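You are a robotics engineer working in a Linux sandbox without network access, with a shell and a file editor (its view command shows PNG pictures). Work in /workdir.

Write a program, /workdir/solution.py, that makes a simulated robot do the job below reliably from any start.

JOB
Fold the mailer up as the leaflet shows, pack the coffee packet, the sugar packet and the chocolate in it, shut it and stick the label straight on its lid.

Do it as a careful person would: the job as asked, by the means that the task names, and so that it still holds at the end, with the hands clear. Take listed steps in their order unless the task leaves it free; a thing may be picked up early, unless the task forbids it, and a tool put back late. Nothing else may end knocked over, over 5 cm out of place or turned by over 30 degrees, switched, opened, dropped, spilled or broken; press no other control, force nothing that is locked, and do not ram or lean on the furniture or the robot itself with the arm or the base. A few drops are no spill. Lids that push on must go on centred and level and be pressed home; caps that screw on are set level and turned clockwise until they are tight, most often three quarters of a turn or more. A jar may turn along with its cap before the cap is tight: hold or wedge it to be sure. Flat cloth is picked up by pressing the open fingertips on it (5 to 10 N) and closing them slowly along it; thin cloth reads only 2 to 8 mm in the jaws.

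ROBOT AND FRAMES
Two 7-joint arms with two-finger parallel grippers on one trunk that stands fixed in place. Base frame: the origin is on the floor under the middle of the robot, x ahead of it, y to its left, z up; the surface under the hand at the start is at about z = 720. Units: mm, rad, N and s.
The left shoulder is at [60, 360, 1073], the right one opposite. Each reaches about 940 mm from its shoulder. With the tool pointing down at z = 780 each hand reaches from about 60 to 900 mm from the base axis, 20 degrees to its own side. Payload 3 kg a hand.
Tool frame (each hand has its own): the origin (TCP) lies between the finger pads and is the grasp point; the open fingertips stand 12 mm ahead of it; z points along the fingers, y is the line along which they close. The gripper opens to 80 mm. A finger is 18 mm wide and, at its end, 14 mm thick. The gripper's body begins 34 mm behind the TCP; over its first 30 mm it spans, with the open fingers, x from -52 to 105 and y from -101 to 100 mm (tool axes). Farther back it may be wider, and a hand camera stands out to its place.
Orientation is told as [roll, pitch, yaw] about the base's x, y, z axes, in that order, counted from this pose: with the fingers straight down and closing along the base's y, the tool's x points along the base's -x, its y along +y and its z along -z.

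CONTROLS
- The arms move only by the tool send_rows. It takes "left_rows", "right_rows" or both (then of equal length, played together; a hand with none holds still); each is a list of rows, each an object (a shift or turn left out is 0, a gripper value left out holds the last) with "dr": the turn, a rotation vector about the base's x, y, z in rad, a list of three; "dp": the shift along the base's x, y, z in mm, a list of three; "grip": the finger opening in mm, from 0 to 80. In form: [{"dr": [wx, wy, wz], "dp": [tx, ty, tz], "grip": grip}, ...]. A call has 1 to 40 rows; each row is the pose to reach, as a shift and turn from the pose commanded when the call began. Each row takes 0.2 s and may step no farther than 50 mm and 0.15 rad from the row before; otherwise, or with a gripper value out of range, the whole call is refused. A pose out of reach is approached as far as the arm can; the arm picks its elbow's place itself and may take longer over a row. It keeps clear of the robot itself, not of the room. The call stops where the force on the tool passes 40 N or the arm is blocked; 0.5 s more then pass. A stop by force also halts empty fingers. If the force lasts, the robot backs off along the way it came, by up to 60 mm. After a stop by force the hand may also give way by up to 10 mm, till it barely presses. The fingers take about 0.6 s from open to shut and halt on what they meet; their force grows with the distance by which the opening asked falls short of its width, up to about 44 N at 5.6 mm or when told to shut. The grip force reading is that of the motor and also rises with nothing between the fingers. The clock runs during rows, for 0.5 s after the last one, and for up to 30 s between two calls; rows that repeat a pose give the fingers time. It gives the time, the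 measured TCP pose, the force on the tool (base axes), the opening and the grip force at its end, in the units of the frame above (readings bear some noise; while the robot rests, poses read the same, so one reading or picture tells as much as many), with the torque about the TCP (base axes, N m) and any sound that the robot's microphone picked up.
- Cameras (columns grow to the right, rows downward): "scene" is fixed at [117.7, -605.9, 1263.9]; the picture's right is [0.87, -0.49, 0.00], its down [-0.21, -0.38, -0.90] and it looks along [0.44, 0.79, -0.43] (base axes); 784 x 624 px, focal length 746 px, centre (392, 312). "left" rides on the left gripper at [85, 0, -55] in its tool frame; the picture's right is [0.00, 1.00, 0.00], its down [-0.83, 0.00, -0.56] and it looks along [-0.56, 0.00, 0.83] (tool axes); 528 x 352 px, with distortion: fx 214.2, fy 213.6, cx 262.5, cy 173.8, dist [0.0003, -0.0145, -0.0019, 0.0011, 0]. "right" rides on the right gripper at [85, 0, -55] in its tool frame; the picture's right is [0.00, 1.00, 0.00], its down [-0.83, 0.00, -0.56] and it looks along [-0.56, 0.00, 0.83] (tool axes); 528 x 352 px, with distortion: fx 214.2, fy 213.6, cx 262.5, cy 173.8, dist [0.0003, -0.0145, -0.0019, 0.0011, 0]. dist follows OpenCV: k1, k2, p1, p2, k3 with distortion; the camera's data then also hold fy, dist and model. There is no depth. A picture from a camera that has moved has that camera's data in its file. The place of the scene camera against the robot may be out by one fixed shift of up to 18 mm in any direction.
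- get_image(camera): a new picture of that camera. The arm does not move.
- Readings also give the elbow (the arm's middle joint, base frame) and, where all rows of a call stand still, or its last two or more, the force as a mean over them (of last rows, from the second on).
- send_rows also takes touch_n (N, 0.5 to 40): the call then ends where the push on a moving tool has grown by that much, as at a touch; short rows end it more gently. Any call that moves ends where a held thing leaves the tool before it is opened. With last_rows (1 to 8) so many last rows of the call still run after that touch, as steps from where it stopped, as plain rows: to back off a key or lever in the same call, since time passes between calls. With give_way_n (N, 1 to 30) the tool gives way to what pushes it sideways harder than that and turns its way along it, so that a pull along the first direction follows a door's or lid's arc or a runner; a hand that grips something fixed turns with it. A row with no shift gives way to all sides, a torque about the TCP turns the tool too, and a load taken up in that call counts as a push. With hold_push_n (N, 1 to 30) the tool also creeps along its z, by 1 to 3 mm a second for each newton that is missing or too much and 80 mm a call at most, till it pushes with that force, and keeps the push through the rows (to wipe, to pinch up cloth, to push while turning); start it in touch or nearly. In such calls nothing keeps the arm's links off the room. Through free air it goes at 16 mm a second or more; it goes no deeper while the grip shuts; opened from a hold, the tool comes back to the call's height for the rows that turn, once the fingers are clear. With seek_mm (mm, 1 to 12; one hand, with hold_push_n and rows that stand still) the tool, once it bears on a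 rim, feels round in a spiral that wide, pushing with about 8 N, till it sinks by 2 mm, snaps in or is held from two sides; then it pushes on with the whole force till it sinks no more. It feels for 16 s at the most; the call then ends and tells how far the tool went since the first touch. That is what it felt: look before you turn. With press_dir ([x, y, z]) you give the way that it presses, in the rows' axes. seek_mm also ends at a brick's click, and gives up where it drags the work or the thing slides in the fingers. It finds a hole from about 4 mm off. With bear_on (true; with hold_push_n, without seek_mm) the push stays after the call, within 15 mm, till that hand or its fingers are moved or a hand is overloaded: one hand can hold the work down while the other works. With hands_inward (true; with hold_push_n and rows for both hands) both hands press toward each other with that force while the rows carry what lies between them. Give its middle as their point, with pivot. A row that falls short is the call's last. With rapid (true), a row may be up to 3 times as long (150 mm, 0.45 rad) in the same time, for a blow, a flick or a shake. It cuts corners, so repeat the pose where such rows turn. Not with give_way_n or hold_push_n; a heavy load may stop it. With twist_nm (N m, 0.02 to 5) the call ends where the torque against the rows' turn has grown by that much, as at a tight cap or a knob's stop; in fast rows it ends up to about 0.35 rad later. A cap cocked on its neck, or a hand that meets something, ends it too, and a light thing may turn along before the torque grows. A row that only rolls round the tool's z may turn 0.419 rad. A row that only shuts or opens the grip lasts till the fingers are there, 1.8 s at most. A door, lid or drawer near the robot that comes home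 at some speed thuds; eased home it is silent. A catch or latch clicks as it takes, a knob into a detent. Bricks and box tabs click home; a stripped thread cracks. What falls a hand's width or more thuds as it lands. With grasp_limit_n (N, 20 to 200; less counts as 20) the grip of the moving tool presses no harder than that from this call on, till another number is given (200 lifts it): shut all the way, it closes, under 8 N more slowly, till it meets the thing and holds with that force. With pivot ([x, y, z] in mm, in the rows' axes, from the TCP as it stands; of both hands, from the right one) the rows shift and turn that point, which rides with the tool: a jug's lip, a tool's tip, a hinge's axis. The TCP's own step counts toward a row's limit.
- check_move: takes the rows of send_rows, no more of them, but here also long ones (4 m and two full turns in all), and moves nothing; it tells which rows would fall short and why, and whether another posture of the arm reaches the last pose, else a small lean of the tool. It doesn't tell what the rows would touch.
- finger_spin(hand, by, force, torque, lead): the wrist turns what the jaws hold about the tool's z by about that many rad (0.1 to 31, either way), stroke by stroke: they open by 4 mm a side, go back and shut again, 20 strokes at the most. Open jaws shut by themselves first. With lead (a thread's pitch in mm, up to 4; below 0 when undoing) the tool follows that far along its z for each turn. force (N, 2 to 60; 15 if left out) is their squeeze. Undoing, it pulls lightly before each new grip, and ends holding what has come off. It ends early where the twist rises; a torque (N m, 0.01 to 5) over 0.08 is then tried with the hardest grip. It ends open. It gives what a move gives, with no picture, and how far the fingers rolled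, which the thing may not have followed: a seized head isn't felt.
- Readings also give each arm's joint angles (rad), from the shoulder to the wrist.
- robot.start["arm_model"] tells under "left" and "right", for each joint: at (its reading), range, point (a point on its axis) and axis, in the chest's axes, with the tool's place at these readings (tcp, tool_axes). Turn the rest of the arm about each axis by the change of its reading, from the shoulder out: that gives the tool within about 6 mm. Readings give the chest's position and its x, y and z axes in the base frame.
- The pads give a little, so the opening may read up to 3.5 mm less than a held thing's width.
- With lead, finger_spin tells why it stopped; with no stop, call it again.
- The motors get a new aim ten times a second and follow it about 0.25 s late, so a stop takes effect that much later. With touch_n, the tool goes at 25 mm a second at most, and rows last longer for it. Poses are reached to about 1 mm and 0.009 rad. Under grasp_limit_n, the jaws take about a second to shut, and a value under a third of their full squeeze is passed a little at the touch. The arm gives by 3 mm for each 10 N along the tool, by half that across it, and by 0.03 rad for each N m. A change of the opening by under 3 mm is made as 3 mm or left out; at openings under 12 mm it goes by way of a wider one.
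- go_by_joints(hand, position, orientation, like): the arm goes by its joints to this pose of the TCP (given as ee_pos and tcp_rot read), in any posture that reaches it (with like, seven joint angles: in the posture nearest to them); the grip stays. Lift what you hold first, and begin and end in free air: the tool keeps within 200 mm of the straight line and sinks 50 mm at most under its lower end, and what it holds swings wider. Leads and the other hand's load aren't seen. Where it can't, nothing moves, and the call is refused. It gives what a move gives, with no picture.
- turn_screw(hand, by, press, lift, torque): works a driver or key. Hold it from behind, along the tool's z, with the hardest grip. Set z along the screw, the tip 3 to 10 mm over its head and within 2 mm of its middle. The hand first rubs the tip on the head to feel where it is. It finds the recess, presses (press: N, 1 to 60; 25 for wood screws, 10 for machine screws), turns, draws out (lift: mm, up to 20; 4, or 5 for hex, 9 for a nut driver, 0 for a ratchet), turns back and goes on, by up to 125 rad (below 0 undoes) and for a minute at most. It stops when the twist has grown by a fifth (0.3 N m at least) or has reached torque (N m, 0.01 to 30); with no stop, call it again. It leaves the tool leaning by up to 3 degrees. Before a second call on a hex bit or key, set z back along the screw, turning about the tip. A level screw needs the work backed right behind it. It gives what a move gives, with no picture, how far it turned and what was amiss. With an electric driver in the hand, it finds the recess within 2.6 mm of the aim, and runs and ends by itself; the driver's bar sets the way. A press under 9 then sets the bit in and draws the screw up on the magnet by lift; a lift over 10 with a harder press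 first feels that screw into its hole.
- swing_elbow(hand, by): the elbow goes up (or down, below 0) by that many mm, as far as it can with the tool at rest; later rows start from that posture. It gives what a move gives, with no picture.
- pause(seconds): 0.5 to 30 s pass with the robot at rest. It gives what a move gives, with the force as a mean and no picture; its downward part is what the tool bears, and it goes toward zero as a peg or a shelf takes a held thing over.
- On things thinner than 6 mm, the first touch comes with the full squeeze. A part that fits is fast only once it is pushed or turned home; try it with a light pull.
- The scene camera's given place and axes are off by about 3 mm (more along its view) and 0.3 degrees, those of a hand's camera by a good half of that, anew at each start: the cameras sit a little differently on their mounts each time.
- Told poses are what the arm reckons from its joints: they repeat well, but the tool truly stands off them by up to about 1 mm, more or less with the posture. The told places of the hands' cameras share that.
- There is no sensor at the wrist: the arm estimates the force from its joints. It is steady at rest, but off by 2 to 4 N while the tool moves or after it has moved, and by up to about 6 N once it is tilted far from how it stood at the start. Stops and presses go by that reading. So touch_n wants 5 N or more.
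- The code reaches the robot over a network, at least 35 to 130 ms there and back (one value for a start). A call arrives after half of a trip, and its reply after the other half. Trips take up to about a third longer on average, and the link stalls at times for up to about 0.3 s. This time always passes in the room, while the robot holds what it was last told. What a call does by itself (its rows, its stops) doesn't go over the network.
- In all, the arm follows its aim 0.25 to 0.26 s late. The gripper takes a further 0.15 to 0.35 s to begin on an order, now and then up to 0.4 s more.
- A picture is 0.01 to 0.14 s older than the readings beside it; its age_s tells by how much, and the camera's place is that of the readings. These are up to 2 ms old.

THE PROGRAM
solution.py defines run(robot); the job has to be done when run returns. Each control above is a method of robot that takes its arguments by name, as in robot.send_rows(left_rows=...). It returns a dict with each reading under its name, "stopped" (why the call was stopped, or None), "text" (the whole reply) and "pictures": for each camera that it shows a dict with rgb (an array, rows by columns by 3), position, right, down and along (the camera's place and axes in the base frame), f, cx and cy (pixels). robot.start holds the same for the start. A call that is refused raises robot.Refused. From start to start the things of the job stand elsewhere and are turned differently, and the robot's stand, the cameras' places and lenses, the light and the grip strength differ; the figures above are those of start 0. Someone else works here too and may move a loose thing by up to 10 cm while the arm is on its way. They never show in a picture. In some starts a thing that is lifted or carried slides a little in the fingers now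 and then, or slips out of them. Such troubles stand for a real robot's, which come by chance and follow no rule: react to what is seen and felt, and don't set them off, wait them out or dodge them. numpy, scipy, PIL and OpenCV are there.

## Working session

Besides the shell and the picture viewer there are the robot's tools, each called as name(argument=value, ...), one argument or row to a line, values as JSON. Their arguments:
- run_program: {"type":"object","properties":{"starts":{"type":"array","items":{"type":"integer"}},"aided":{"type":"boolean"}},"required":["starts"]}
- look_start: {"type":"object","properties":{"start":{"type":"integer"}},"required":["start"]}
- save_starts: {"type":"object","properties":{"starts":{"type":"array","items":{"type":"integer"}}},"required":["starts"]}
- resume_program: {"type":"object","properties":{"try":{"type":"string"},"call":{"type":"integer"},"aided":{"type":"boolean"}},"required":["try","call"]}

Start 0 reads:
time: 0.0
left_ee_pos: [451.7, 389.9, 1054.0]
left_tcp_rot: [0.0, -0.002, -0.002]
left_contact_force: [0.0, 0.0, 0.0]
left_wrist_torque: [0.0, 0.0, 0.0]
left_gripper_width: 80.0
left_gripper_force: 0.0
left_joint angles: [-0.098, -0.457, 0.021, 2.581, 0.01, 1.016, -0.086]
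left_elbow: [-5.1, 352.0, 1393.0]
right_ee_pos: [408.3, 41.5, 1063.0]
right_tcp_rot: [0.0, 0.0, 0.0]
right_contact_force: [0.0, 0.0, 0.0]
right_wrist_torque: [0.0, 0.0, 0.0]
right_gripper_width: 80.0
right_gripper_force: 0.1
right_joint angles: [0.738, -0.038, 0.117, 2.136, 0.005, 1.044, 0.852]
right_elbow: [105.0, -305.9, 1391.9]
chest position: [0.1, 0.1, 1072.9]
chest axes: [[1.0, 0.0, 0.0], [0.0, 1.0, 0.0], [0.0, 0.0, 1.0]]
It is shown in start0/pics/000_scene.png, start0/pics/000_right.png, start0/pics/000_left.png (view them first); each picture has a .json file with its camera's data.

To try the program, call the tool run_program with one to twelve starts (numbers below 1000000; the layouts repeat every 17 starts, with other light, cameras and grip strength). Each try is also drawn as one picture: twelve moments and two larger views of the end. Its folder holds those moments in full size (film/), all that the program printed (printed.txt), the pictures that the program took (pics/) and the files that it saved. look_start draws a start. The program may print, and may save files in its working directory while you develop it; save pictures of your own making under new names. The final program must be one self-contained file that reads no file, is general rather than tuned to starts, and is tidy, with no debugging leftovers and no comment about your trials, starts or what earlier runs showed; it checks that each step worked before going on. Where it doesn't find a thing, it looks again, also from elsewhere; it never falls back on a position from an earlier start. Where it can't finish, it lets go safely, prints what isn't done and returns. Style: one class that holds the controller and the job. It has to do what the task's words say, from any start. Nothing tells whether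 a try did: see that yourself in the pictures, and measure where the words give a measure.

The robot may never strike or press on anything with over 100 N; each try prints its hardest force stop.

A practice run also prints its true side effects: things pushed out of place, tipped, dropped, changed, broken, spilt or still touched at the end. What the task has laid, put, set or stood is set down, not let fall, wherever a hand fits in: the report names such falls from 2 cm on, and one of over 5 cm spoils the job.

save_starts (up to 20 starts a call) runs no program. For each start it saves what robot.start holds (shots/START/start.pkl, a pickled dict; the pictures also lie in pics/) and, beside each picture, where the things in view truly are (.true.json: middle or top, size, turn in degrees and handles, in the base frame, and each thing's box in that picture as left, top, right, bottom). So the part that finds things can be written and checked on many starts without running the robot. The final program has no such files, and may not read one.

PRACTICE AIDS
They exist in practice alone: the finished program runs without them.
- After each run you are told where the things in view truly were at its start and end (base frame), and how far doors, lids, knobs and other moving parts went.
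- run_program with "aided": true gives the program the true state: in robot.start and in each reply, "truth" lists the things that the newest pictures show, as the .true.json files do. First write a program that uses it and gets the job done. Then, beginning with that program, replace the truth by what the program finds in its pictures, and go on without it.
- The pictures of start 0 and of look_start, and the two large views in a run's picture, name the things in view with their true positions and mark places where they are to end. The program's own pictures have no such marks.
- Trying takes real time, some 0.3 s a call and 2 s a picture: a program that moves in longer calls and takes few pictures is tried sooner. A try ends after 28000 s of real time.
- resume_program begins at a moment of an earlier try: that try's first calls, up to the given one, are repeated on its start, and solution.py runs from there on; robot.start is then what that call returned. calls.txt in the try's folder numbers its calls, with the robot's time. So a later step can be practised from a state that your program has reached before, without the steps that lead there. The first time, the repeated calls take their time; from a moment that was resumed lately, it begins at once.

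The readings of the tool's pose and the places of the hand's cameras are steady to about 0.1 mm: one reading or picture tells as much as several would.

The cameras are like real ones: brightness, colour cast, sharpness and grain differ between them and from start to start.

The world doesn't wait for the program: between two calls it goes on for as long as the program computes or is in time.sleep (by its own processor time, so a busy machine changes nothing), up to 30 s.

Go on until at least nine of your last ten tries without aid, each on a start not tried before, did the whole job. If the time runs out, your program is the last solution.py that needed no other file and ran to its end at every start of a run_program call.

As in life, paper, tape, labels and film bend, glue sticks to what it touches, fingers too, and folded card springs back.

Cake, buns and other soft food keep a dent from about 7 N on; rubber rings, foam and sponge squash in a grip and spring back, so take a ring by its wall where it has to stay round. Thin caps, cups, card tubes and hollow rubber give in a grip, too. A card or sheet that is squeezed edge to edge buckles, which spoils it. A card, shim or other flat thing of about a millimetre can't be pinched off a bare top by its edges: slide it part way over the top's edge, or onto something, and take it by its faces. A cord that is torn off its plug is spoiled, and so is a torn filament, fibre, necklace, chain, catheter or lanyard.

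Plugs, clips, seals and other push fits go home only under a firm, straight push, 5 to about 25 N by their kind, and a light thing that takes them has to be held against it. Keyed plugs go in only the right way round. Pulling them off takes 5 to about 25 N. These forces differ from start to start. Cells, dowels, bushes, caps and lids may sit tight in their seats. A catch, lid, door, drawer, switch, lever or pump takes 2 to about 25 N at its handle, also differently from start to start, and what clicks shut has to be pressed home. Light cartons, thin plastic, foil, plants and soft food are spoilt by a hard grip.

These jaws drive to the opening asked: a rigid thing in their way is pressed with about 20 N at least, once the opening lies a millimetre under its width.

```bash
cd /workdir; ls -laR . | head -50; cat start0/pics/*.json; nproc; free -g; python3 -V
```

```text
.:
total 16
drwxr-xr-x  4 agent agent 4096 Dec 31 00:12 .
drwxr-xr-x 22 root  root  4096 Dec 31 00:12 ..
drwxr-xr-x  2 agent agent 4096 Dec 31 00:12 pics
drwxr-xr-x  3 agent agent 4096 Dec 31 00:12 start0

./pics:
total 8
drwxr-xr-x 2 agent agent 4096 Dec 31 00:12 .
drwxr-xr-x 4 agent agent 4096 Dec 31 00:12 ..

./start0:
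total 12
drwxr-xr-x 3 agent agent 4096 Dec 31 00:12 .
drwxr-xr-x 4 agent agent 4096 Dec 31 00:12 ..
drwxr-xr-x 2 agent agent 4096 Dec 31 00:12 pics

./start0/pics:
total 1332
drwxr-xr-x 2 agent agent   4096 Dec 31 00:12 .
drwxr-xr-x 3 agent agent   4096 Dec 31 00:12 ..
-rw-r--r-- 1 agent agent    272 Jan  1  1970 000_left.json
-rw-r--r-- 1 agent agent 274552 Jan  1  1970 000_left.png
-rw-r--r-- 1 agent agent    269 Jan  1  1970 000_right.json
-rw-r--r-- 1 agent agent 305326 Jan  1  1970 000_right.png
-rw-r--r-- 1 agent agent    197 Jan  1  1970 000_scene.json
-rw-r--r-- 1 agent agent 757305 Jan  1  1970 000_scene.png
{"position": [366.8, 389.8, 1108.7], "right": [0.0021, 1.0, 0.0034], "down": [0.8262, -0.0036, 0.5633], "along": [0.5633, 0.0016, -0.8263], "f": 214.2, "cx": 262.5, "cy": 173.8, "fy": 213.6, "dist": [0.0003, -0.0145, -0.0019, 0.0011, 0], "model": "radial", "age_s": 0.029}{"position": [323.8, 41.3, 1118.7], "right": [0.0005, 1.0, 0.0027], "down": [0.827, -0.0019, 0.5622], "along": [0.5622, 0.0019, -0.827], "f": 214.2, "cx": 262.5, "cy": 173.8, "fy": 213.6, "dist": [0.0003, -0.0145, -0.0019, 0.0011, 0], "model": "radial", "age_s": 0.042}{"position": [117.7, -605.9, 1263.9], "right": [0.8741, -0.4858, 0.0], "down": [-0.2106, -0.3789, -0.9012], "along": [0.4378, 0.7877, -0.4334], "f": 745.6, "cx": 392.0, "cy": 312.0, "age_s": 0.049}2
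               total        used        free      shared  buff/cache   available
Mem:               3           0           3           0           0           3
Swap:              0           0           0
Python 3.13.15
```

View /workdir/start0/pics/000_scene.png

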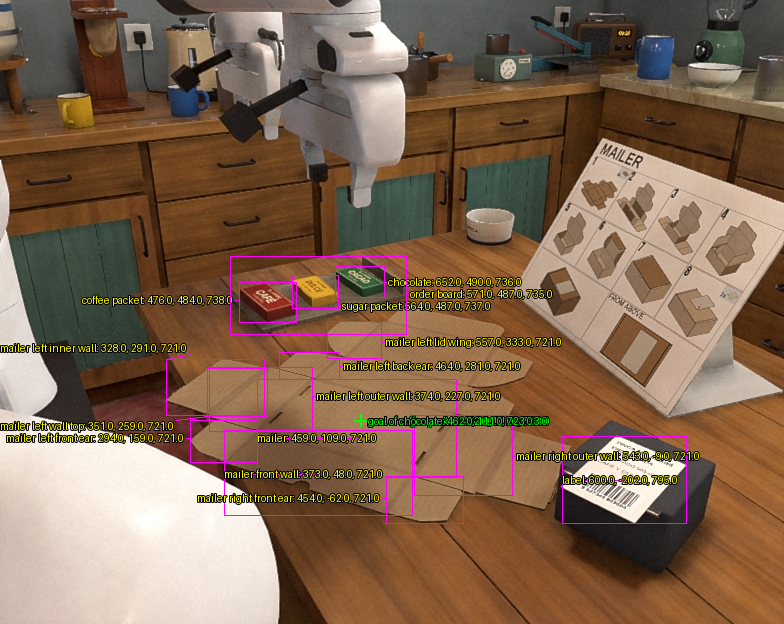

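View /workdir/start0/pics/000_right.png

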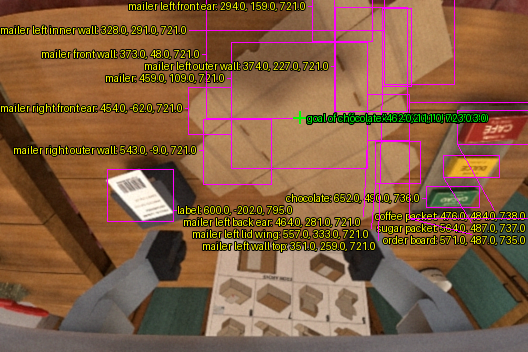

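View /workdir/start0/pics/000_left.png

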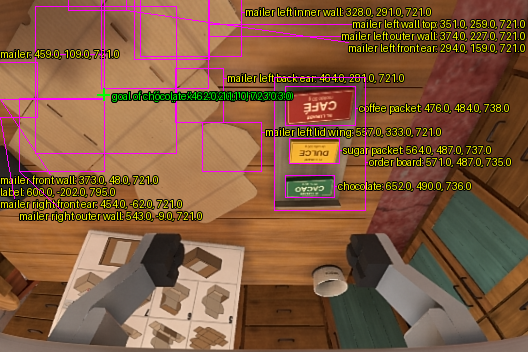

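save_starts(
  starts=[0,1,2,3,4,5,6,7,8,9,10,11,12,13,14,15,16],
)

```text
shots/0: start.pkl, pics/000_scene.true.json, pics/000_right.true.json, pics/000_left.true.json
shots/1: start.pkl, pics/000_scene.true.json, pics/000_right.true.json, pics/000_left.true.json
shots/2: start.pkl, pics/000_scene.true.json, pics/000_right.true.json, pics/000_left.true.json
shots/3: start.pkl, pics/000_scene.true.json, pics/000_right.true.json, pics/000_left.true.json
shots/4: start.pkl, pics/000_scene.true.json, pics/000_right.true.json, pics/000_left.true.json
shots/5: start.pkl, pics/000_scene.true.json, pics/000_right.true.json, pics/000_left.true.json
shots/6: start.pkl, pics/000_scene.true.json, pics/000_right.true.json, pics/000_left.true.json
shots/7: start.pkl, pics/000_scene.true.json, pics/000_right.true.json, pics/000_left.true.json
shots/8: start.pkl, pics/000_scene.true.json, pics/000_right.true.json, pics/000_left.true.json
shots/9: start.pkl, pics/000_scene.true.json, pics/000_right.true.json, pics/000_left.true.json
shots/10: start.pkl, pics/000_scene.true.json, pics/000_right.true.json, pics/000_left.true.json
shots/11: start.pkl, pics/000_scene.true.json, pics/000_right.true.json, pics/000_left.true.json
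shots/12: start.pkl, pics/000_scene.true.json, pics/000_right.true.json, pics/000_left.true.json
shots/13: start.pkl, pics/000_scene.true.json, pics/000_right.true.json, pics/000_left.true.json
shots/14: start.pkl, pics/000_scene.true.json, pics/000_right.true.json, pics/000_left.true.json
shots/15: start.pkl, pics/000_scene.true.json, pics/000_right.true.json, pics/000_left.true.json
shots/16: start.pkl, pics/000_scene.true.json, pics/000_right.true.json, pics/000_left.true.json
```

```bash
cd /workdir; ls shots/0 shots/0/pics; cat shots/0/pics/000_scene.true.json; echo; python3 -c "
import pickle
d=pickle.load(open('shots/0/start.pkl','rb'))
for k,v in d.items():
    if k=='pictures':
        for c,p in v.items(): print(c,{a:(b if a!='rgb' else b.shape) for a,b in p.items()})
    else: print(k,v)
"
```

```text
shots/0:
pics
start.pkl

shots/0/pics:
000_left.json
000_left.png
000_left.true.json
000_right.json
000_right.png
000_right.true.json
000_scene.json
000_scene.png
000_scene.true.json
{"time_s": 0.0, "things": [{"name": "mailer", "centre": [459.0, 109.0, 721.0], "size": [216.0, 138.0, 3.0], "yaw": -54.0, "tilt": 0, "foot_top_z": [720.0, 723.0], "box": [257, 379, 456, 477]}, {"name": "coffee packet", "centre": [476.0, 484.0, 738.0], "size": [110.0, 52.0, 20.0], "yaw": -85.0, "tilt": 0, "foot_top_z": [728.0, 748.0], "box": [239, 282, 296, 322]}, {"name": "mailer inside", "top": [462.0, 111.0, 723.0], "size": [172.0, 111.0], "yaw": -54.0}, {"name": "sugar packet", "centre": [564.0, 487.0, 737.0], "size": [90.0, 48.0, 18.0], "yaw": -90.0, "tilt": 0, "foot_top_z": [728.0, 746.0], "box": [292, 275, 338, 308]}, {"name": "chocolate", "centre": [652.0, 490.0, 736.0], "size": [100.0, 45.0, 17.0], "yaw": -86.0, "tilt": 0, "foot_top_z": [728.0, 745.0], "box": [335, 266, 384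, 297]}, {"name": "label", "centre": [600.0, -202.0, 795.0], "size": [76.0, 114.0, 0.0], "yaw": -71.0, "tilt": 0, "foot_top_z": [794.0, 796.0], "box": [562, 436, 686, 523]}, {"name": "mailer front wall", "centre": [373.0, 48.0, 721.0], "moves": "turns", "axis": [-0.58, 0.81, 0.0], "pivot": [403.0, 69.0, 721.0], "now": 0.0, "shut_open": [90.0, 0.0], "box": [224, 430, 412, 515]}, {"name": "mailer left back ear", "centre": [464.0, 281.0, 721.0], "handles": [[445.0, 299.0, 721.0]], "moves": "turns", "axis": [0.81, 0.58, 0.0], "pivot": [484.0, 256.0, 721.0], "now": 0.0, "shut_open": [90.0, 0.0], "box": [279, 352, 339, 379]}, {"name": "mailer left lid wing", "centre": [557.0, 333.0, 721.0], "handles": [[552.0, 365.0, 721.0]], "moves": "turns", "axis": [0.81, 0.58, 0.0], "pivot": [571.0, 309.0, 721.0], "now": 0.0, "shut_open": [90.0, 0.0], "box": [327, 321, 381, 358]}, {"name": "mailer right front ear", "centre": [454.0, -62.0, 721.0], "handles": [[472.0, -81.0, 721.0]], "moves": "turns", "axis": [-0.81, -0.58, 0.0], "pivot": [434.0, -38.0, 721.0], "now": -0.0, "shut_open": [90.0, 0.0], "box": [386, 476, 463, 523]}, {"name": "order board", "centre": [571.0, 487.0, 735.0], "size": [150.0, 270.0, 30.0], "yaw": -88.0, "tilt": 0, "foot_top_z": [720.0, 750.0], "box": [230, 256, 406, 334]}, {"name": "mailer left inner wall", "centre": [328.0, 291.0, 721.0], "handles": [[311.0, 314.0, 721.0]], "moves": "turns", "axis": [0.81, 0.58, 0.0], "pivot": [349.0, 262.0, 721.0], "now": 0.0, "shut_open": [90.0, 0.0], "box": [166, 359, 264, 415]}, {"name": "mailer right outer wall", "centre": [543.0, -9.0, 721.0], "moves": "turns", "axis": [-0.81, -0.58, 0.0], "pivot": [522.0, 21.0, 721.0], "now": 0.0, "shut_open": [90.0, 0.0], "box": [414, 415, 512, 495]}, {"name": "mailer left wall top", "centre":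 [351.0, 259.0, 721.0], "moves": "turns", "axis": [0.81, 0.58, 0.0], "pivot": [353.0, 256.0, 721.0], "now": 0.0, "shut_open": [90.0, 0.0], "box": [207, 368, 267, 416]}, {"name": "mailer left outer wall", "centre": [374.0, 227.0, 721.0], "moves": "turns", "axis": [0.81, 0.58, 0.0], "pivot": [395.0, 197.0, 721.0], "now": 0.0, "shut_open": [90.0, 0.0], "box": [209, 367, 312, 431]}, {"name": "mailer left front ear", "centre": [294.0, 159.0, 721.0], "handles": [[283.0, 182.0, 721.0]], "moves": "turns", "axis": [0.81, 0.58, 0.0], "pivot": [311.0, 132.0, 721.0], "now": -0.0, "shut_open": [90.0, 0.0], "box": [190, 420, 257, 462]}]}
stopped None
text time: 0.0
left_ee_pos: [451.7, 389.9, 1054.0]
left_tcp_rot: [0.0, -0.002, -0.002]
left_contact_force: [0.0, 0.0, 0.0]
left_wrist_torque: [0.0, 0.0, 0.0]
left_gripper_width: 80.0
left_gripper_force: 0.0
left_joint angles: [-0.098, -0.457, 0.021, 2.581, 0.01, 1.016, -0.086]
left_elbow: [-5.1, 352.0, 1393.0]
right_ee_pos: [408.3, 41.5, 1063.0]
right_tcp_rot: [0.0, 0.0, 0.0]
right_contact_force: [0.0, 0.0, 0.0]
right_wrist_torque: [0.0, 0.0, 0.0]
right_gripper_width: 80.0
right_gripper_force: 0.1
right_joint angles: [0.738, -0.038, 0.117, 2.136, 0.005, 1.044, 0.852]
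right_elbow: [105.0, -305.9, 1391.9]
chest position: [0.1, 0.1, 1072.9]
chest axes: [[1.0, 0.0, 0.0], [0.0, 1.0, 0.0], [0.0, 0.0, 1.0]]
time 0.0
left_ee_pos [451.7, 389.9, 1054.0]
left_tcp_rot [0.0, -0.002, -0.002]
left_contact_force [0.0, 0.0, 0.0]
left_wrist_torque [0.0, 0.0, 0.0]
left_gripper_width 80.0
left_gripper_force 0.0
left_joint angles [-0.098, -0.457, 0.021, 2.581, 0.01, 1.016, -0.086]
left_elbow [-5.1, 352.0, 1393.0]
right_ee_pos [408.3, 41.5, 1063.0]
right_tcp_rot [0.0, 0.0, 0.0]
right_contact_force [0.0, 0.0, 0.0]
right_wrist_torque [0.0, 0.0, 0.0]
right_gripper_width 80.0
right_gripper_force 0.1
right_joint angles [0.738, -0.038, 0.117, 2.136, 0.005, 1.044, 0.852]
right_elbow [105.0, -305.9, 1391.9]
chest position [0.1, 0.1, 1072.9]
chest axes [[1.0, 0.0, 0.0], [0.0, 1.0, 0.0], [0.0, 0.0, 1.0]]
scene {'position': array([ 117.7, -605.9, 1263.9]), 'right': array([ 0.8741, -0.4858,  0.    ]), 'down': array([-0.2106, -0.3789, -0.9012]), 'along': array([ 0.4378,  0.7877, -0.4334]), 'f': 745.6, 'cx': 392.0, 'cy': 312.0, 'age_s': 0.049, 'rgb': (624, 784, 3)}
right {'position': array([ 323.8,   41.3, 1118.7]), 'right': array([5.0e-04, 1.0e+00, 2.7e-03]), 'down': array([ 0.827 , -0.0019,  0.5622]), 'along': array([ 0.5622,  0.0019, -0.827 ]), 'f': 214.2, 'cx': 262.5, 'cy': 173.8, 'fy': 213.6, 'dist': array([ 0.0003, -0.0145, -0.0019,  0.0011,  0.    ]), 'model': 'radial', 'age_s': 0.042, 'rgb': (352, 528, 3)}
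left {'position': array([ 366.8,  389.8, 1108.7]), 'right': array([0.0021, 1.    , 0.0034]), 'down': array([ 0.8262, -0.0036,  0.5633]), 'along': array([ 0.5633,  0.0016, -0.8263]), 'f': 214.2, 'cx': 262.5, 'cy': 173.8, 'fy': 213.6, 'dist': array([ 0.0003, -0.0145, -0.0019,  0.0011,  0.    ]), 'model': 'radial', 'age_s': 0.029, 'rgb': (352, 528, 3)}
arm_model {'left': {'at': [-0.09704, -0.4571, 0.02042, 2.58169, 0.01047, 1.01561, -0.08552], 'range': [[-2.86234, 2.86234], [-1.72788, 1.72788], [-2.86234, 2.86234], [0.10472, 3.03687], [-2.86234, 2.86234], [-0.57596, 3.12414], [-3.64774, 2.07694]], 'point': [[60.0, 360.0, 0.0], [60.0, 360.0, 0.0], [-78.8, 346.5, 283.6], [-5.0, 352.0, 320.0], [363.8, 382.3, 188.1], [363.8, 382.3, 188.1], [451.6, 389.7, 81.2]], 'axis': [[0.0, 0.0, -1.0], [-0.097, 0.9953, 0.0], [0.4392, 0.0428, -0.8974], [-0.0787, 0.9969, 0.009], [-0.8474, -0.0717, 0.526], [-0.0842, 0.9964, 0.0001], [-0.0012, -0.0002, 1.0]], 'slides': [False, False, False, False, False, False, False], 'tcp': [451.7, 389.7, -18.8], 'tool_axes': [[-1.0, 0.0013, -0.0012], [0.0013, 1.0, 0.0002], [0.0012, 0.0002, -1.0]]}, 'right': {'at': [0.73897, -0.03927, 0.11624, 2.13681, 0.00524, 1.04406, 0.8519], 'range': [[-2.86234, 2.86234], [-1.72788, 1.72788], [-2.86234, 2.86234], [0.10472, 3.03687], [-2.86234, 2.86234], [-0.57596, 3.12414], [-3.64774, 2.07694]], 'point': [[60.0, -360.0, 0.0], [60.0, -360.0, 0.0], [50.8, -368.3, 315.8], [104.9, -306.1, 319.0], [350.3, -24.7, 197.1], [350.3, -24.7, 197.1], [408.2, 41.5, 90.1]], 'axis': [[0.0, 0.0, 1.0], [-0.6736, 0.7391, 0.0], [-0.029, -0.0264, 0.9992], [-0.7546, 0.6561, -0.0045], [0.5688, 0.6508, -0.5029], [-0.7529, 0.6581, 0.0], [-0.0001, -0.0001, -1.0]], 'slides': [False, False, False, False, False, False, False], 'tcp': [408.2, 41.5, -9.9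], 'tool_axes': [[-1.0, -0.0006, 0.0001], [-0.0006, 1.0, -0.0001], [-0.0001, -0.0001, -1.0]]}}
```

View /workdir/shots/0/pics/000_scene.png

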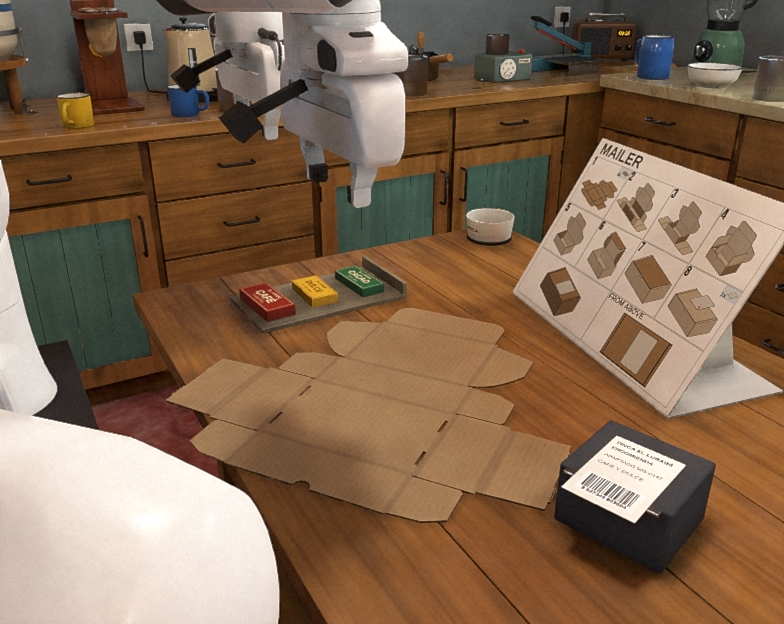

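```bash
cd /workdir; mkdir -p dev view; cat > dev/mont.py <<'E'
import sys
from PIL import Image
def mont(files,out,cols,scale=1.0):
    ims=[Image.open(f).convert('RGB') for f in files]
    w,h=int(max(i.width for i in ims)*scale),int(max(i.height for i in ims)*scale)
    rows=(len(ims)+cols-1)//cols
    M=Image.new('RGB',(w*cols,h*rows))
    for k,i in enumerate(ims):
        M.paste(i.resize((int(i.width*scale),int(i.height*scale)),Image.LANCZOS),((k%cols)*w,(k//cols)*h))
    M.save(out)
if __name__=='__main__':
    mont(sys.argv[4:],sys.argv[1],int(sys.argv[2]),float(sys.argv[3]))
E
python3 dev/mont.py view/a.png 3 0.66 shots/{1,2,3,4,5,6,7,8,9}/pics/000_scene.png; python3 dev/mont.py view/b.png 3 0.66 shots/{10,11,12,13,14,15,16}/pics/000_scene.png
python3 - <<'E'
import json,pickle
for s in range(17):
    T={}
    for c in ('scene','left','right'):
        for t in json.load(open(f'shots/{s}/pics/000_{c}.true.json'))['things']: T[t['name']]=t
    d=pickle.load(open(f'shots/{s}/start.pkl','rb'))
    print(s, d['left_ee_pos'],d['right_ee_pos'],d['scene']['position'], d['chest position'])
    for n in ('mailer','order board','coffee packet','sugar packet','chocolate','label'):
        if n in T: print('   ',n,T[n]['centre'],T[n]['size'],T[n]['yaw'])
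    print('   ',[n for n in T if not n.startswith('mailer') and n not in ('order board','coffee packet','sugar packet','chocolate','label')])
E
```

```text
Traceback (most recent call last):
  File "<stdin>", line 7, in <module>
KeyError: 'scene'
```

View /workdir/view/a.png

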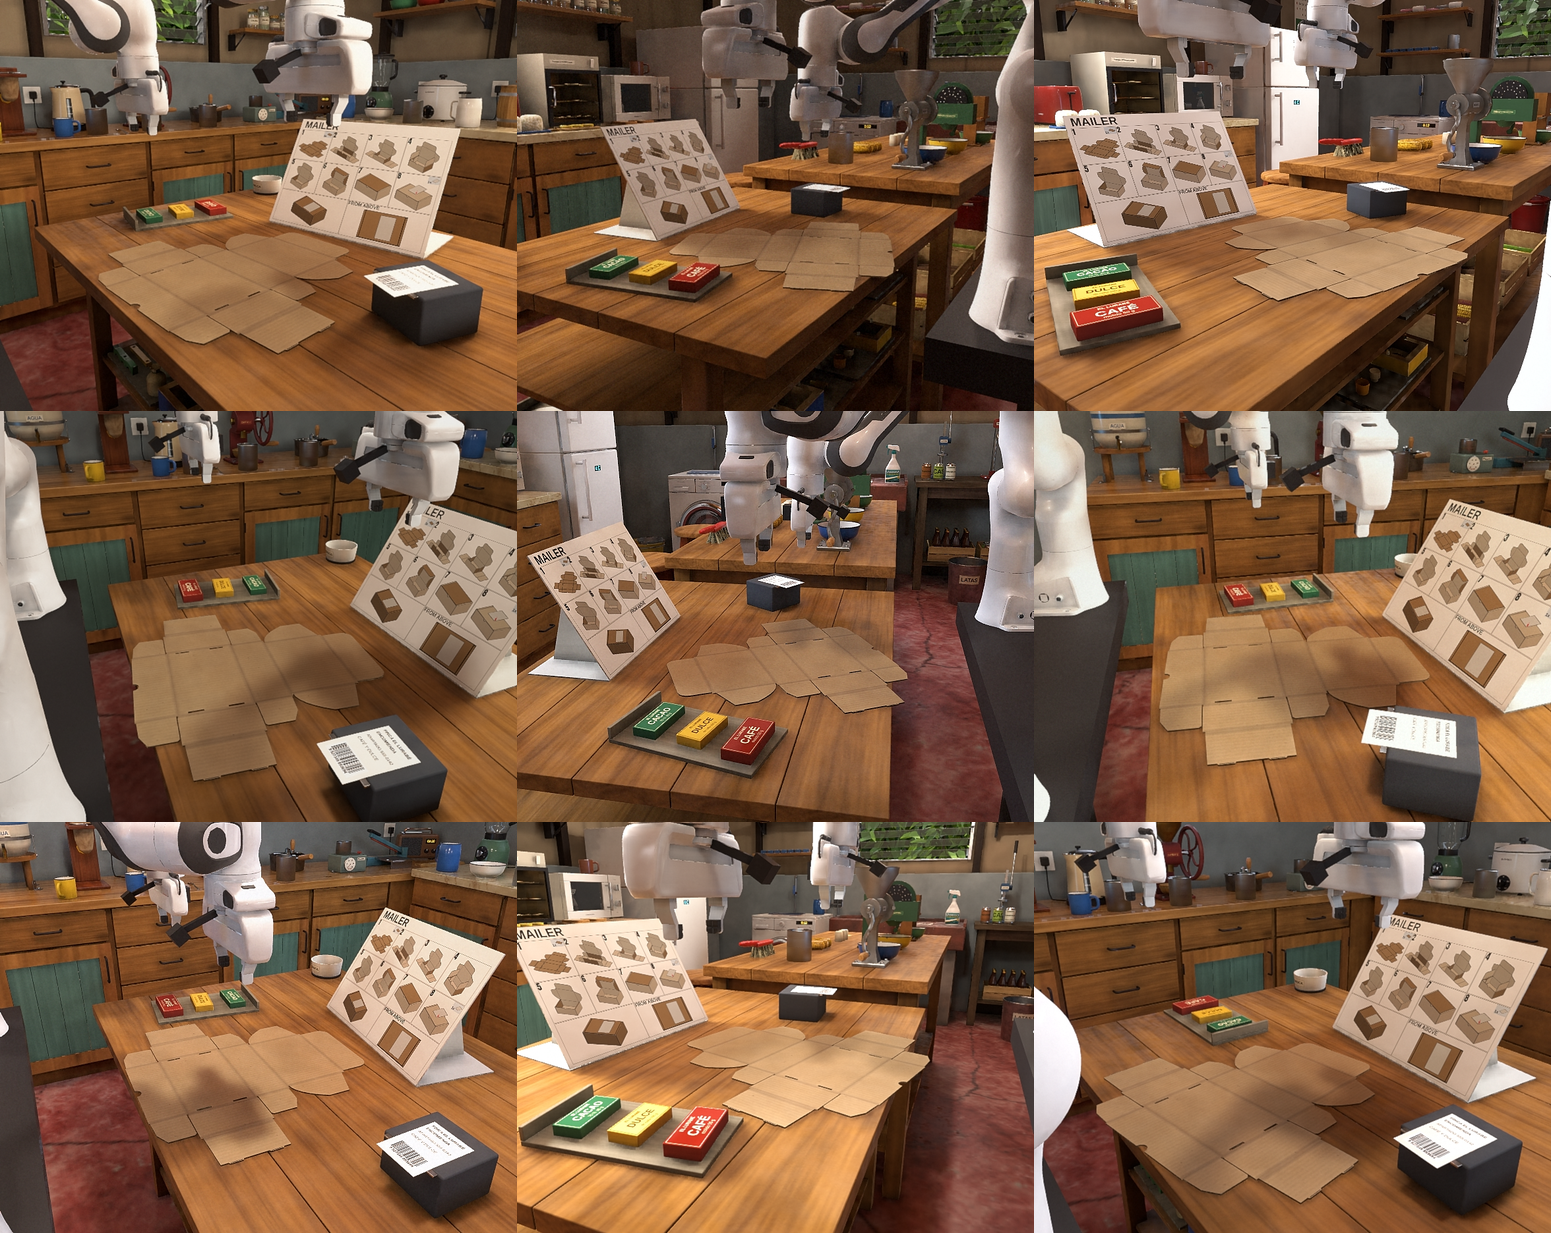

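View /workdir/view/b.png

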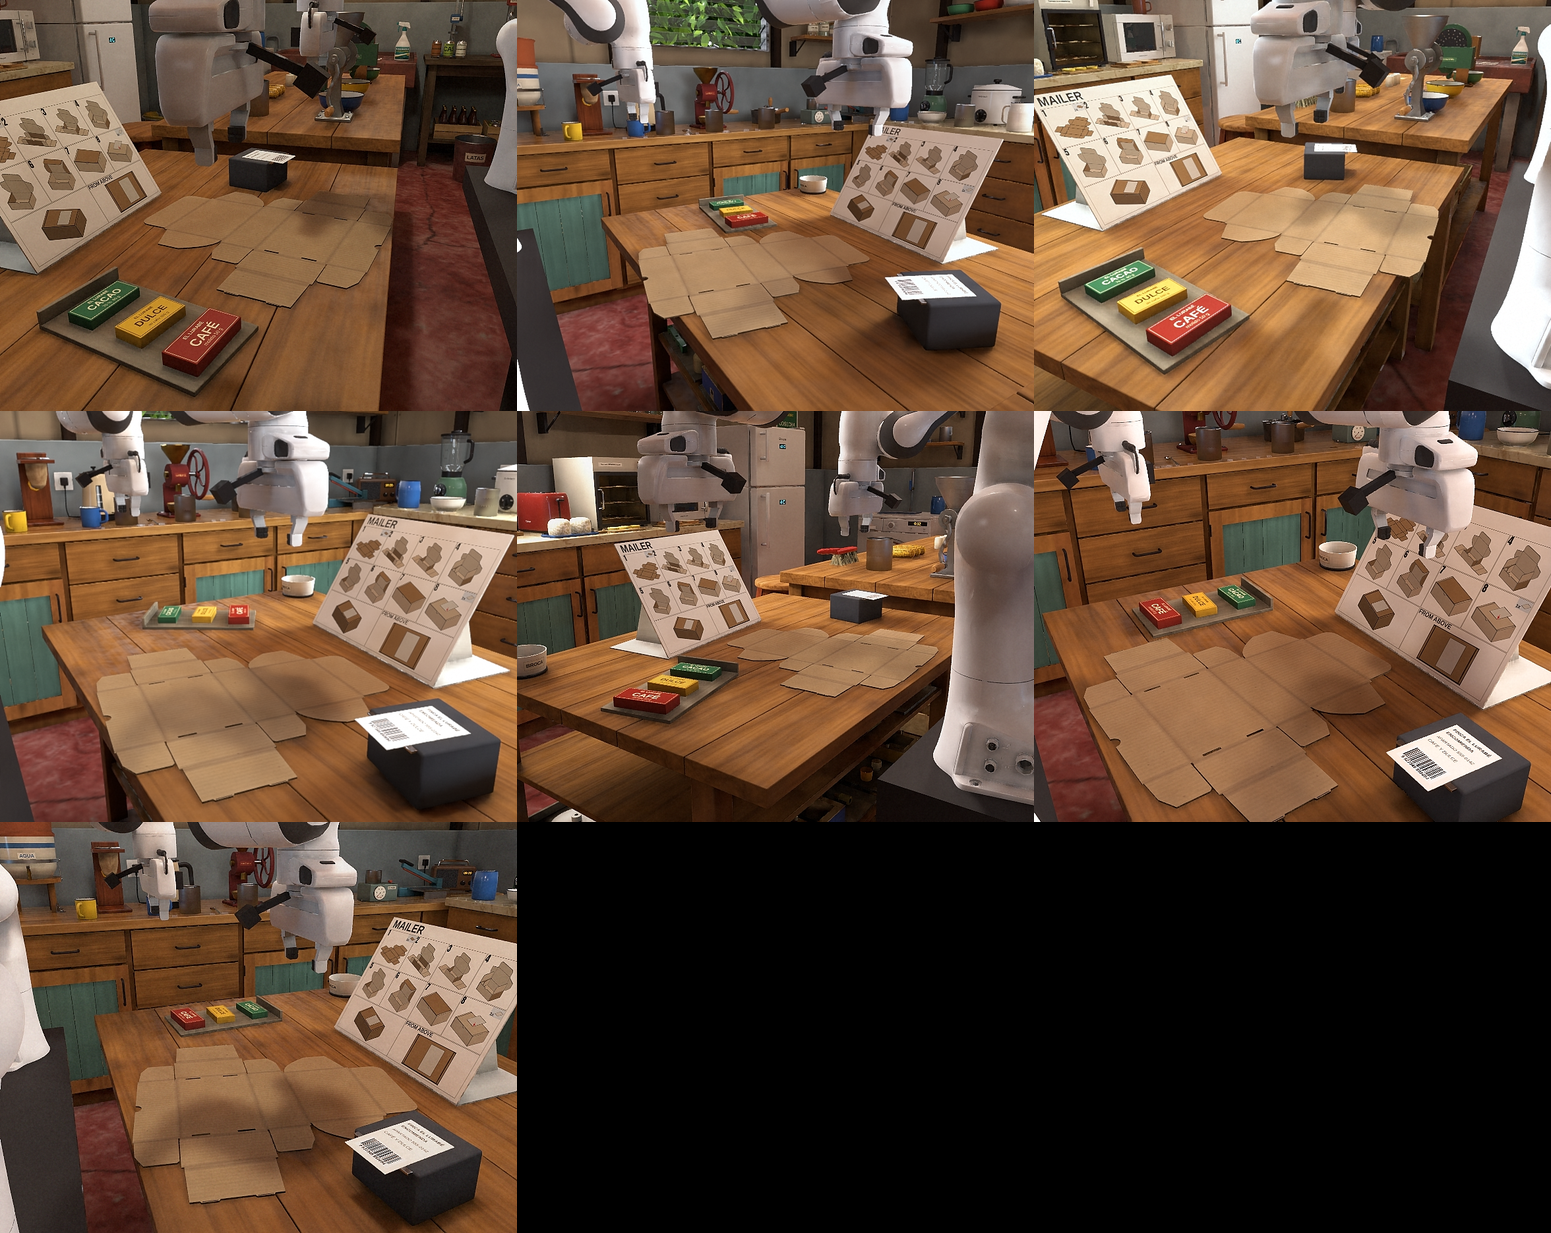

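```bash
cd /workdir; python3 - <<'E'
import json,pickle
for s in range(17):
    T={}
    for c in ('scene','left','right'):
        for t in json.load(open(f'shots/{s}/pics/000_{c}.true.json'))['things']: T[t['name']]=t
    d=pickle.load(open(f'shots/{s}/start.pkl','rb'))
    print(s, d['left_ee_pos'],d['right_ee_pos'],d['left_tcp_rot'],d['right_tcp_rot'],d['pictures']['scene']['position'], d['chest position'])
    for n in ('mailer','order board','coffee packet','sugar packet','chocolate','label'):
        if n in T: print('   ',n,T[n]['centre'],T[n]['size'],T[n]['yaw'])
    print('   ',[(n,T[n].get('centre')) for n in T if not n.startswith('mailer') and n not in ('order board','coffee packet','sugar packet','chocolate','label')])
E
```

```text
0 [451.7, 389.9, 1054.0] [408.3, 41.5, 1063.0] [0.0, -0.002, -0.002] [0.0, 0.0, 0.0] [ 117.7 -605.9 1263.9] [0.1, 0.1, 1072.9]
    mailer [459.0, 109.0, 721.0] [216.0, 138.0, 3.0] -54.0
    order board [571.0, 487.0, 735.0] [150.0, 270.0, 30.0] -88.0
    coffee packet [476.0, 484.0, 738.0] [110.0, 52.0, 20.0] -85.0
    sugar packet [564.0, 487.0, 737.0] [90.0, 48.0, 18.0] -90.0
    chocolate [652.0, 490.0, 736.0] [100.0, 45.0, 17.0] -86.0
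    label [600.0, -202.0, 795.0] [76.0, 114.0, 0.0] -71.0
    []
1 [545.8, 269.1, 982.6] [614.1, -207.2, 1033.2] [0.0, 0.0, 0.0] [0.0, 0.0, 0.0] [  85.4 -724.3 1091.7] [0.1, -0.1, 1072.9]
    mailer [502.0, -48.0, 721.0] [216.0, 138.0, 3.0] -85.0
    order board [678.0, 365.0, 735.0] [150.0, 270.0, 30.0] 79.0
    coffee packet [771.0, 347.0, 738.0] [110.0, 52.0, 20.0] 82.0
    sugar packet [685.0, 363.0, 737.0] [90.0, 48.0, 18.0] 77.0
    chocolate [599.0, 380.0, 736.0] [100.0, 45.0, 17.0] 81.0
    label [669.0, -373.0, 795.0] [76.0, 114.0, 0.0] -108.0
    []
2 [489.7, 425.5, 1056.4] [569.6, 12.4, 971.2] [0.0, -0.002, 0.0] [0.0, 0.0, 0.0] [ -20.6 1204.  1078.2] [0.2, -0.1, 1073.1]
    mailer [490.0, 107.0, 721.0] [216.0, 138.0, 3.0] -69.0
    coffee packet [599.0, 443.0, 738.0] [110.0, 52.0, 20.0] -77.0
    sugar packet [686.0, 457.0, 737.0] [90.0, 48.0, 18.0] -82.0
    chocolate [773.0, 472.0, 736.0] [100.0, 45.0, 17.0] -78.0
    label [659.0, -241.0, 795.0] [76.0, 114.0, 0.0] -92.0
    [('label feeder', [685.0, -242.0, 757.0])]
3 [532.5, 364.0, 1062.8] [662.9, -105.2, 1055.5] [0.002, 0.004, 0.0] [-0.001, 0.0, 0.0] [  40.   836.7 1036.5] [0.0, 0.1, 1073.0]
    mailer [484.0, 26.0, 721.0] [216.0, 138.0, 3.0] -103.0
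    order board [685.0, 455.0, 735.0] [150.0, 270.0, 30.0] -113.0
    coffee packet [598.0, 493.0, 738.0] [110.0, 52.0, 20.0] -110.0
    sugar packet [679.0, 458.0, 737.0] [90.0, 48.0, 18.0] -115.0
    chocolate [760.0, 423.0, 736.0] [100.0, 45.0, 17.0] -111.0
    label [613.0, -309.0, 795.0] [76.0, 114.0, 0.0] -116.0
    [('label feeder', [636.0, -320.0, 757.0])]
4 [468.6, 229.3, 1053.0] [654.3, -233.1, 1058.5] [0.002, 0.0, 0.0] [0.0, 0.0, -0.002] [ 177.3 -837.5 1250.5] [-0.1, 0.0, 1073.1]
    mailer [374.0, -87.0, 721.0] [216.0, 138.0, 3.0] -97.0
    order board [535.0, 285.0, 735.0] [150.0, 270.0, 30.0] -99.0
    coffee packet [441.0, 300.0, 738.0] [110.0, 52.0, 20.0] -96.0
    sugar packet [528.0, 286.0, 737.0] [90.0, 48.0, 18.0] -101.0
    chocolate [615.0, 272.0, 736.0] [100.0, 45.0, 17.0] -97.0
    label [495.0, -445.0, 795.0] [76.0, 114.0, 0.0] -94.0
    []
5 [561.5, 294.2, 1050.5] [568.9, -232.9, 963.7] [0.0, 0.0, 0.0] [0.0, 0.002, 0.0] [ 349.7 1142.6 1243.3] [-0.1, 0.1, 1072.9]
    mailer [503.0, -68.0, 721.0] [216.0, 138.0, 3.0] -60.0
    order board [665.0, 318.0, 735.0] [150.0, 270.0, 30.0] -102.0
    coffee packet [572.0, 337.0, 738.0] [110.0, 52.0, 20.0] -99.0
    sugar packet [658.0, 319.0, 737.0] [90.0, 48.0, 18.0] -104.0
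    chocolate [744.0, 301.0, 736.0] [100.0, 45.0, 17.0] -100.0
    label [669.0, -431.0, 795.0] [76.0, 114.0, 0.0] -122.0
    [('label feeder', [691.0, -445.0, 757.0])]
6 [494.5, 303.5, 980.7] [574.6, -149.4, 1020.1] [0.0, 0.0, 0.0] [0.0, -0.002, 0.0] [ 305.6 -860.3 1197.9] [-0.0, -0.0, 1073.0]
    mailer [405.0, -47.0, 721.0] [216.0, 138.0, 3.0] -94.0
    order board [543.0, 315.0, 735.0] [150.0, 270.0, 30.0] -87.0
    coffee packet [448.0, 310.0, 738.0] [110.0, 52.0, 20.0] -84.0
    sugar packet [536.0, 315.0, 737.0] [90.0, 48.0, 18.0] -89.0
    chocolate [624.0, 319.0, 736.0] [100.0, 45.0, 17.0] -85.0
    label [581.0, -387.0, 795.0] [76.0, 114.0, 0.0] -119.0
    []
7 [533.3, 305.6, 967.6] [509.9, -146.0, 993.9] [0.0, 0.0, 0.0] [0.0, 0.0, 0.0] [ 210.4 -865.8 1271.5] [0.1, -0.2, 1072.8]
    mailer [485.0, -36.0, 721.0] [216.0, 138.0, 3.0] -91.0
    order board [615.0, 315.0, 735.0] [150.0, 270.0, 30.0] -97.0
    coffee packet [521.0, 327.0, 738.0] [110.0, 52.0, 20.0] -94.0
    sugar packet [608.0, 315.0, 737.0] [90.0, 48.0, 18.0] -99.0
    chocolate [695.0, 304.0, 736.0] [100.0, 45.0, 17.0] -95.0
    label [667.0, -465.0, 795.0] [76.0, 114.0, 0.0] -89.0
    []
8 [610.4, 317.3, 1014.3] [571.9, -160.4, 1034.2] [0.0, 0.0, 0.002] [0.0, 0.0, 0.002] [ 291.6  813.  1062.3] [0.0, 0.0, 1072.9]
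    mailer [511.0, -18.0, 721.0] [216.0, 138.0, 3.0] -105.0
    order board [706.0, 344.0, 735.0] [150.0, 270.0, 30.0] -83.0
    coffee packet [611.0, 333.0, 738.0] [110.0, 52.0, 20.0] -80.0
    sugar packet [699.0, 343.0, 737.0] [90.0, 48.0, 18.0] -85.0
    chocolate [786.0, 354.0, 736.0] [100.0, 45.0, 17.0] -81.0
    label [672.0, -367.0, 795.0] [76.0, 114.0, 0.0] -84.0
    []
9 [453.0, 284.8, 1050.2] [636.9, -141.2, 1055.6] [0.0, 0.002, 0.002] [0.0, 0.0, 0.0] [  76.3 -712.5 1191.7] [-0.1, 0.1, 1073.2]
    mailer [429.0, -23.0, 721.0] [216.0, 138.0, 3.0] -80.0
    coffee packet [645.0, 465.0, 738.0] [110.0, 52.0, 20.0] -177.0
    sugar packet [645.0, 377.0, 737.0] [90.0, 48.0, 18.0] 178.0
    chocolate [644.0, 289.0, 736.0] [100.0, 45.0, 17.0] -178.0
    label [591.0, -372.0, 795.0] [76.0, 114.0, 0.0] -94.0
    [('label feeder', [617.0, -374.0, 757.0])]
10 [526.7, 438.7, 1008.7] [516.2, -85.1, 1027.3] [0.0, 0.0, 0.0] [0.0, 0.0, 0.0] [ 360.8  904.7 1138.7] [-0.1, 0.1, 1072.9]
    mailer [502.0, 31.0, 721.0] [216.0, 138.0, 3.0] -99.0
    order board [659.0, 401.0, 735.0] [150.0, 270.0, 30.0] -104.0
    coffee packet [567.0, 423.0, 738.0] [110.0, 52.0, 20.0] -101.0
    sugar packet [652.0, 403.0, 737.0] [90.0, 48.0, 18.0] -106.0
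    chocolate [738.0, 382.0, 736.0] [100.0, 45.0, 17.0] -102.0
    label [658.0, -249.0, 795.0] [76.0, 114.0, 0.0] -103.0
    []
11 [416.3, 350.2, 1024.3] [649.2, -169.1, 1031.8] [0.0, 0.0, 0.0] [0.0, -0.002, 0.002] [ 140.1 -734.8 1108.3] [-0.1, -0.0, 1073.0]
    mailer [468.0, 56.0, 721.0] [216.0, 138.0, 3.0] -100.0
    coffee packet [670.0, 275.0, 738.0] [110.0, 52.0, 20.0] -5.0
    sugar packet [682.0, 362.0, 737.0] [90.0, 48.0, 18.0] -10.0
    chocolate [693.0, 449.0, 736.0] [100.0, 45.0, 17.0] -6.0
    label [662.0, -340.0, 795.0] [76.0, 114.0, 0.0] -117.0
    [('label feeder', [686.0, -351.0, 757.0])]
12 [402.0, 386.9, 1000.7] [527.0, 16.2, 984.8] [0.0, 0.0, 0.0] [0.0, 0.0, 0.0] [ 112.1  941.7 1134.7] [-0.1, 0.0, 1072.9]
    mailer [410.0, 99.0, 721.0] [216.0, 138.0, 3.0] -85.0
    coffee packet [500.0, 544.0, 738.0] [110.0, 52.0, 20.0] -99.0
    sugar packet [586.0, 526.0, 737.0] [90.0, 48.0, 18.0] -104.0
    chocolate [672.0, 509.0, 736.0] [100.0, 45.0, 17.0] -100.0
    label [606.0, -206.0, 795.0] [76.0, 114.0, 0.0] -65.0
    []
13 [491.3, 487.1, 1005.8] [568.2, -23.8, 1001.0] [0.0, 0.0, 0.0] [0.0, 0.0, 0.0] [ 137.2 -701.6 1114.3] [-0.1, -0.0, 1073.1]
    mailer [437.0, 31.0, 721.0] [216.0, 138.0, 3.0] -98.0
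    order board [650.0, 451.0, 735.0] [150.0, 270.0, 30.0] 58.0
    coffee packet [730.0, 400.0, 738.0] [110.0, 52.0, 20.0] 61.0
    sugar packet [656.0, 447.0, 737.0] [90.0, 48.0, 18.0] 56.0
    chocolate [582.0, 494.0, 736.0] [100.0, 45.0, 17.0] 60.0
    label [584.0, -307.0, 795.0] [76.0, 114.0, 0.0] -103.0
    []
14 [552.4, 424.7, 1062.8] [507.7, -76.8, 1017.3] [0.0, 0.0, 0.0] [-0.002, 0.002, -0.003] [-139.9 1121.  1141.3] [-0.2, 0.2, 1073.1]
    mailer [456.0, -27.0, 721.0] [216.0, 138.0, 3.0] -87.0
    coffee packet [636.0, 478.0, 738.0] [110.0, 52.0, 20.0] -164.0
    sugar packet [656.0, 392.0, 737.0] [90.0, 48.0, 18.0] -169.0
    chocolate [676.0, 307.0, 736.0] [100.0, 45.0, 17.0] -165.0
    label [625.0, -365.0, 795.0] [76.0, 114.0, 0.0] -98.0
    []
15 [399.6, 407.5, 974.7] [673.6, -30.7, 995.5] [0.0, 0.0, 0.0] [0.0, 0.0, 0.0] [ 141.5 -616.9 1244.2] [-0.0, 0.0, 1072.9]
    mailer [400.0, 102.0, 721.0] [216.0, 138.0, 3.0] -84.0
    order board [547.0, 454.0, 735.0] [150.0, 270.0, 30.0] -90.0
    coffee packet [452.0, 454.0, 738.0] [110.0, 52.0, 20.0] -87.0
    sugar packet [540.0, 454.0, 737.0] [90.0, 48.0, 18.0] -92.0
    chocolate [628.0, 454.0, 736.0] [100.0, 45.0, 17.0] -88.0
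    label [581.0, -236.0, 795.0] [76.0, 114.0, 0.0] -92.0
    [('label feeder', [607.0, -237.0, 757.0])]
16 [387.9, 381.9, 1014.8] [524.0, -46.9, 991.4] [0.003, 0.0, -0.003] [0.0, 0.0, 0.0] [ 178.7 -718.4 1162.8] [-0.1, 0.1, 1073.1]
    mailer [402.0, 37.0, 721.0] [216.0, 138.0, 3.0] -101.0
    coffee packet [454.0, 449.0, 738.0] [110.0, 52.0, 20.0] -84.0
    sugar packet [541.0, 454.0, 737.0] [90.0, 48.0, 18.0] -89.0
    chocolate [629.0, 459.0, 736.0] [100.0, 45.0, 17.0] -85.0
    label [546.0, -284.0, 795.0] [76.0, 114.0, 0.0] -83.0
    []
```

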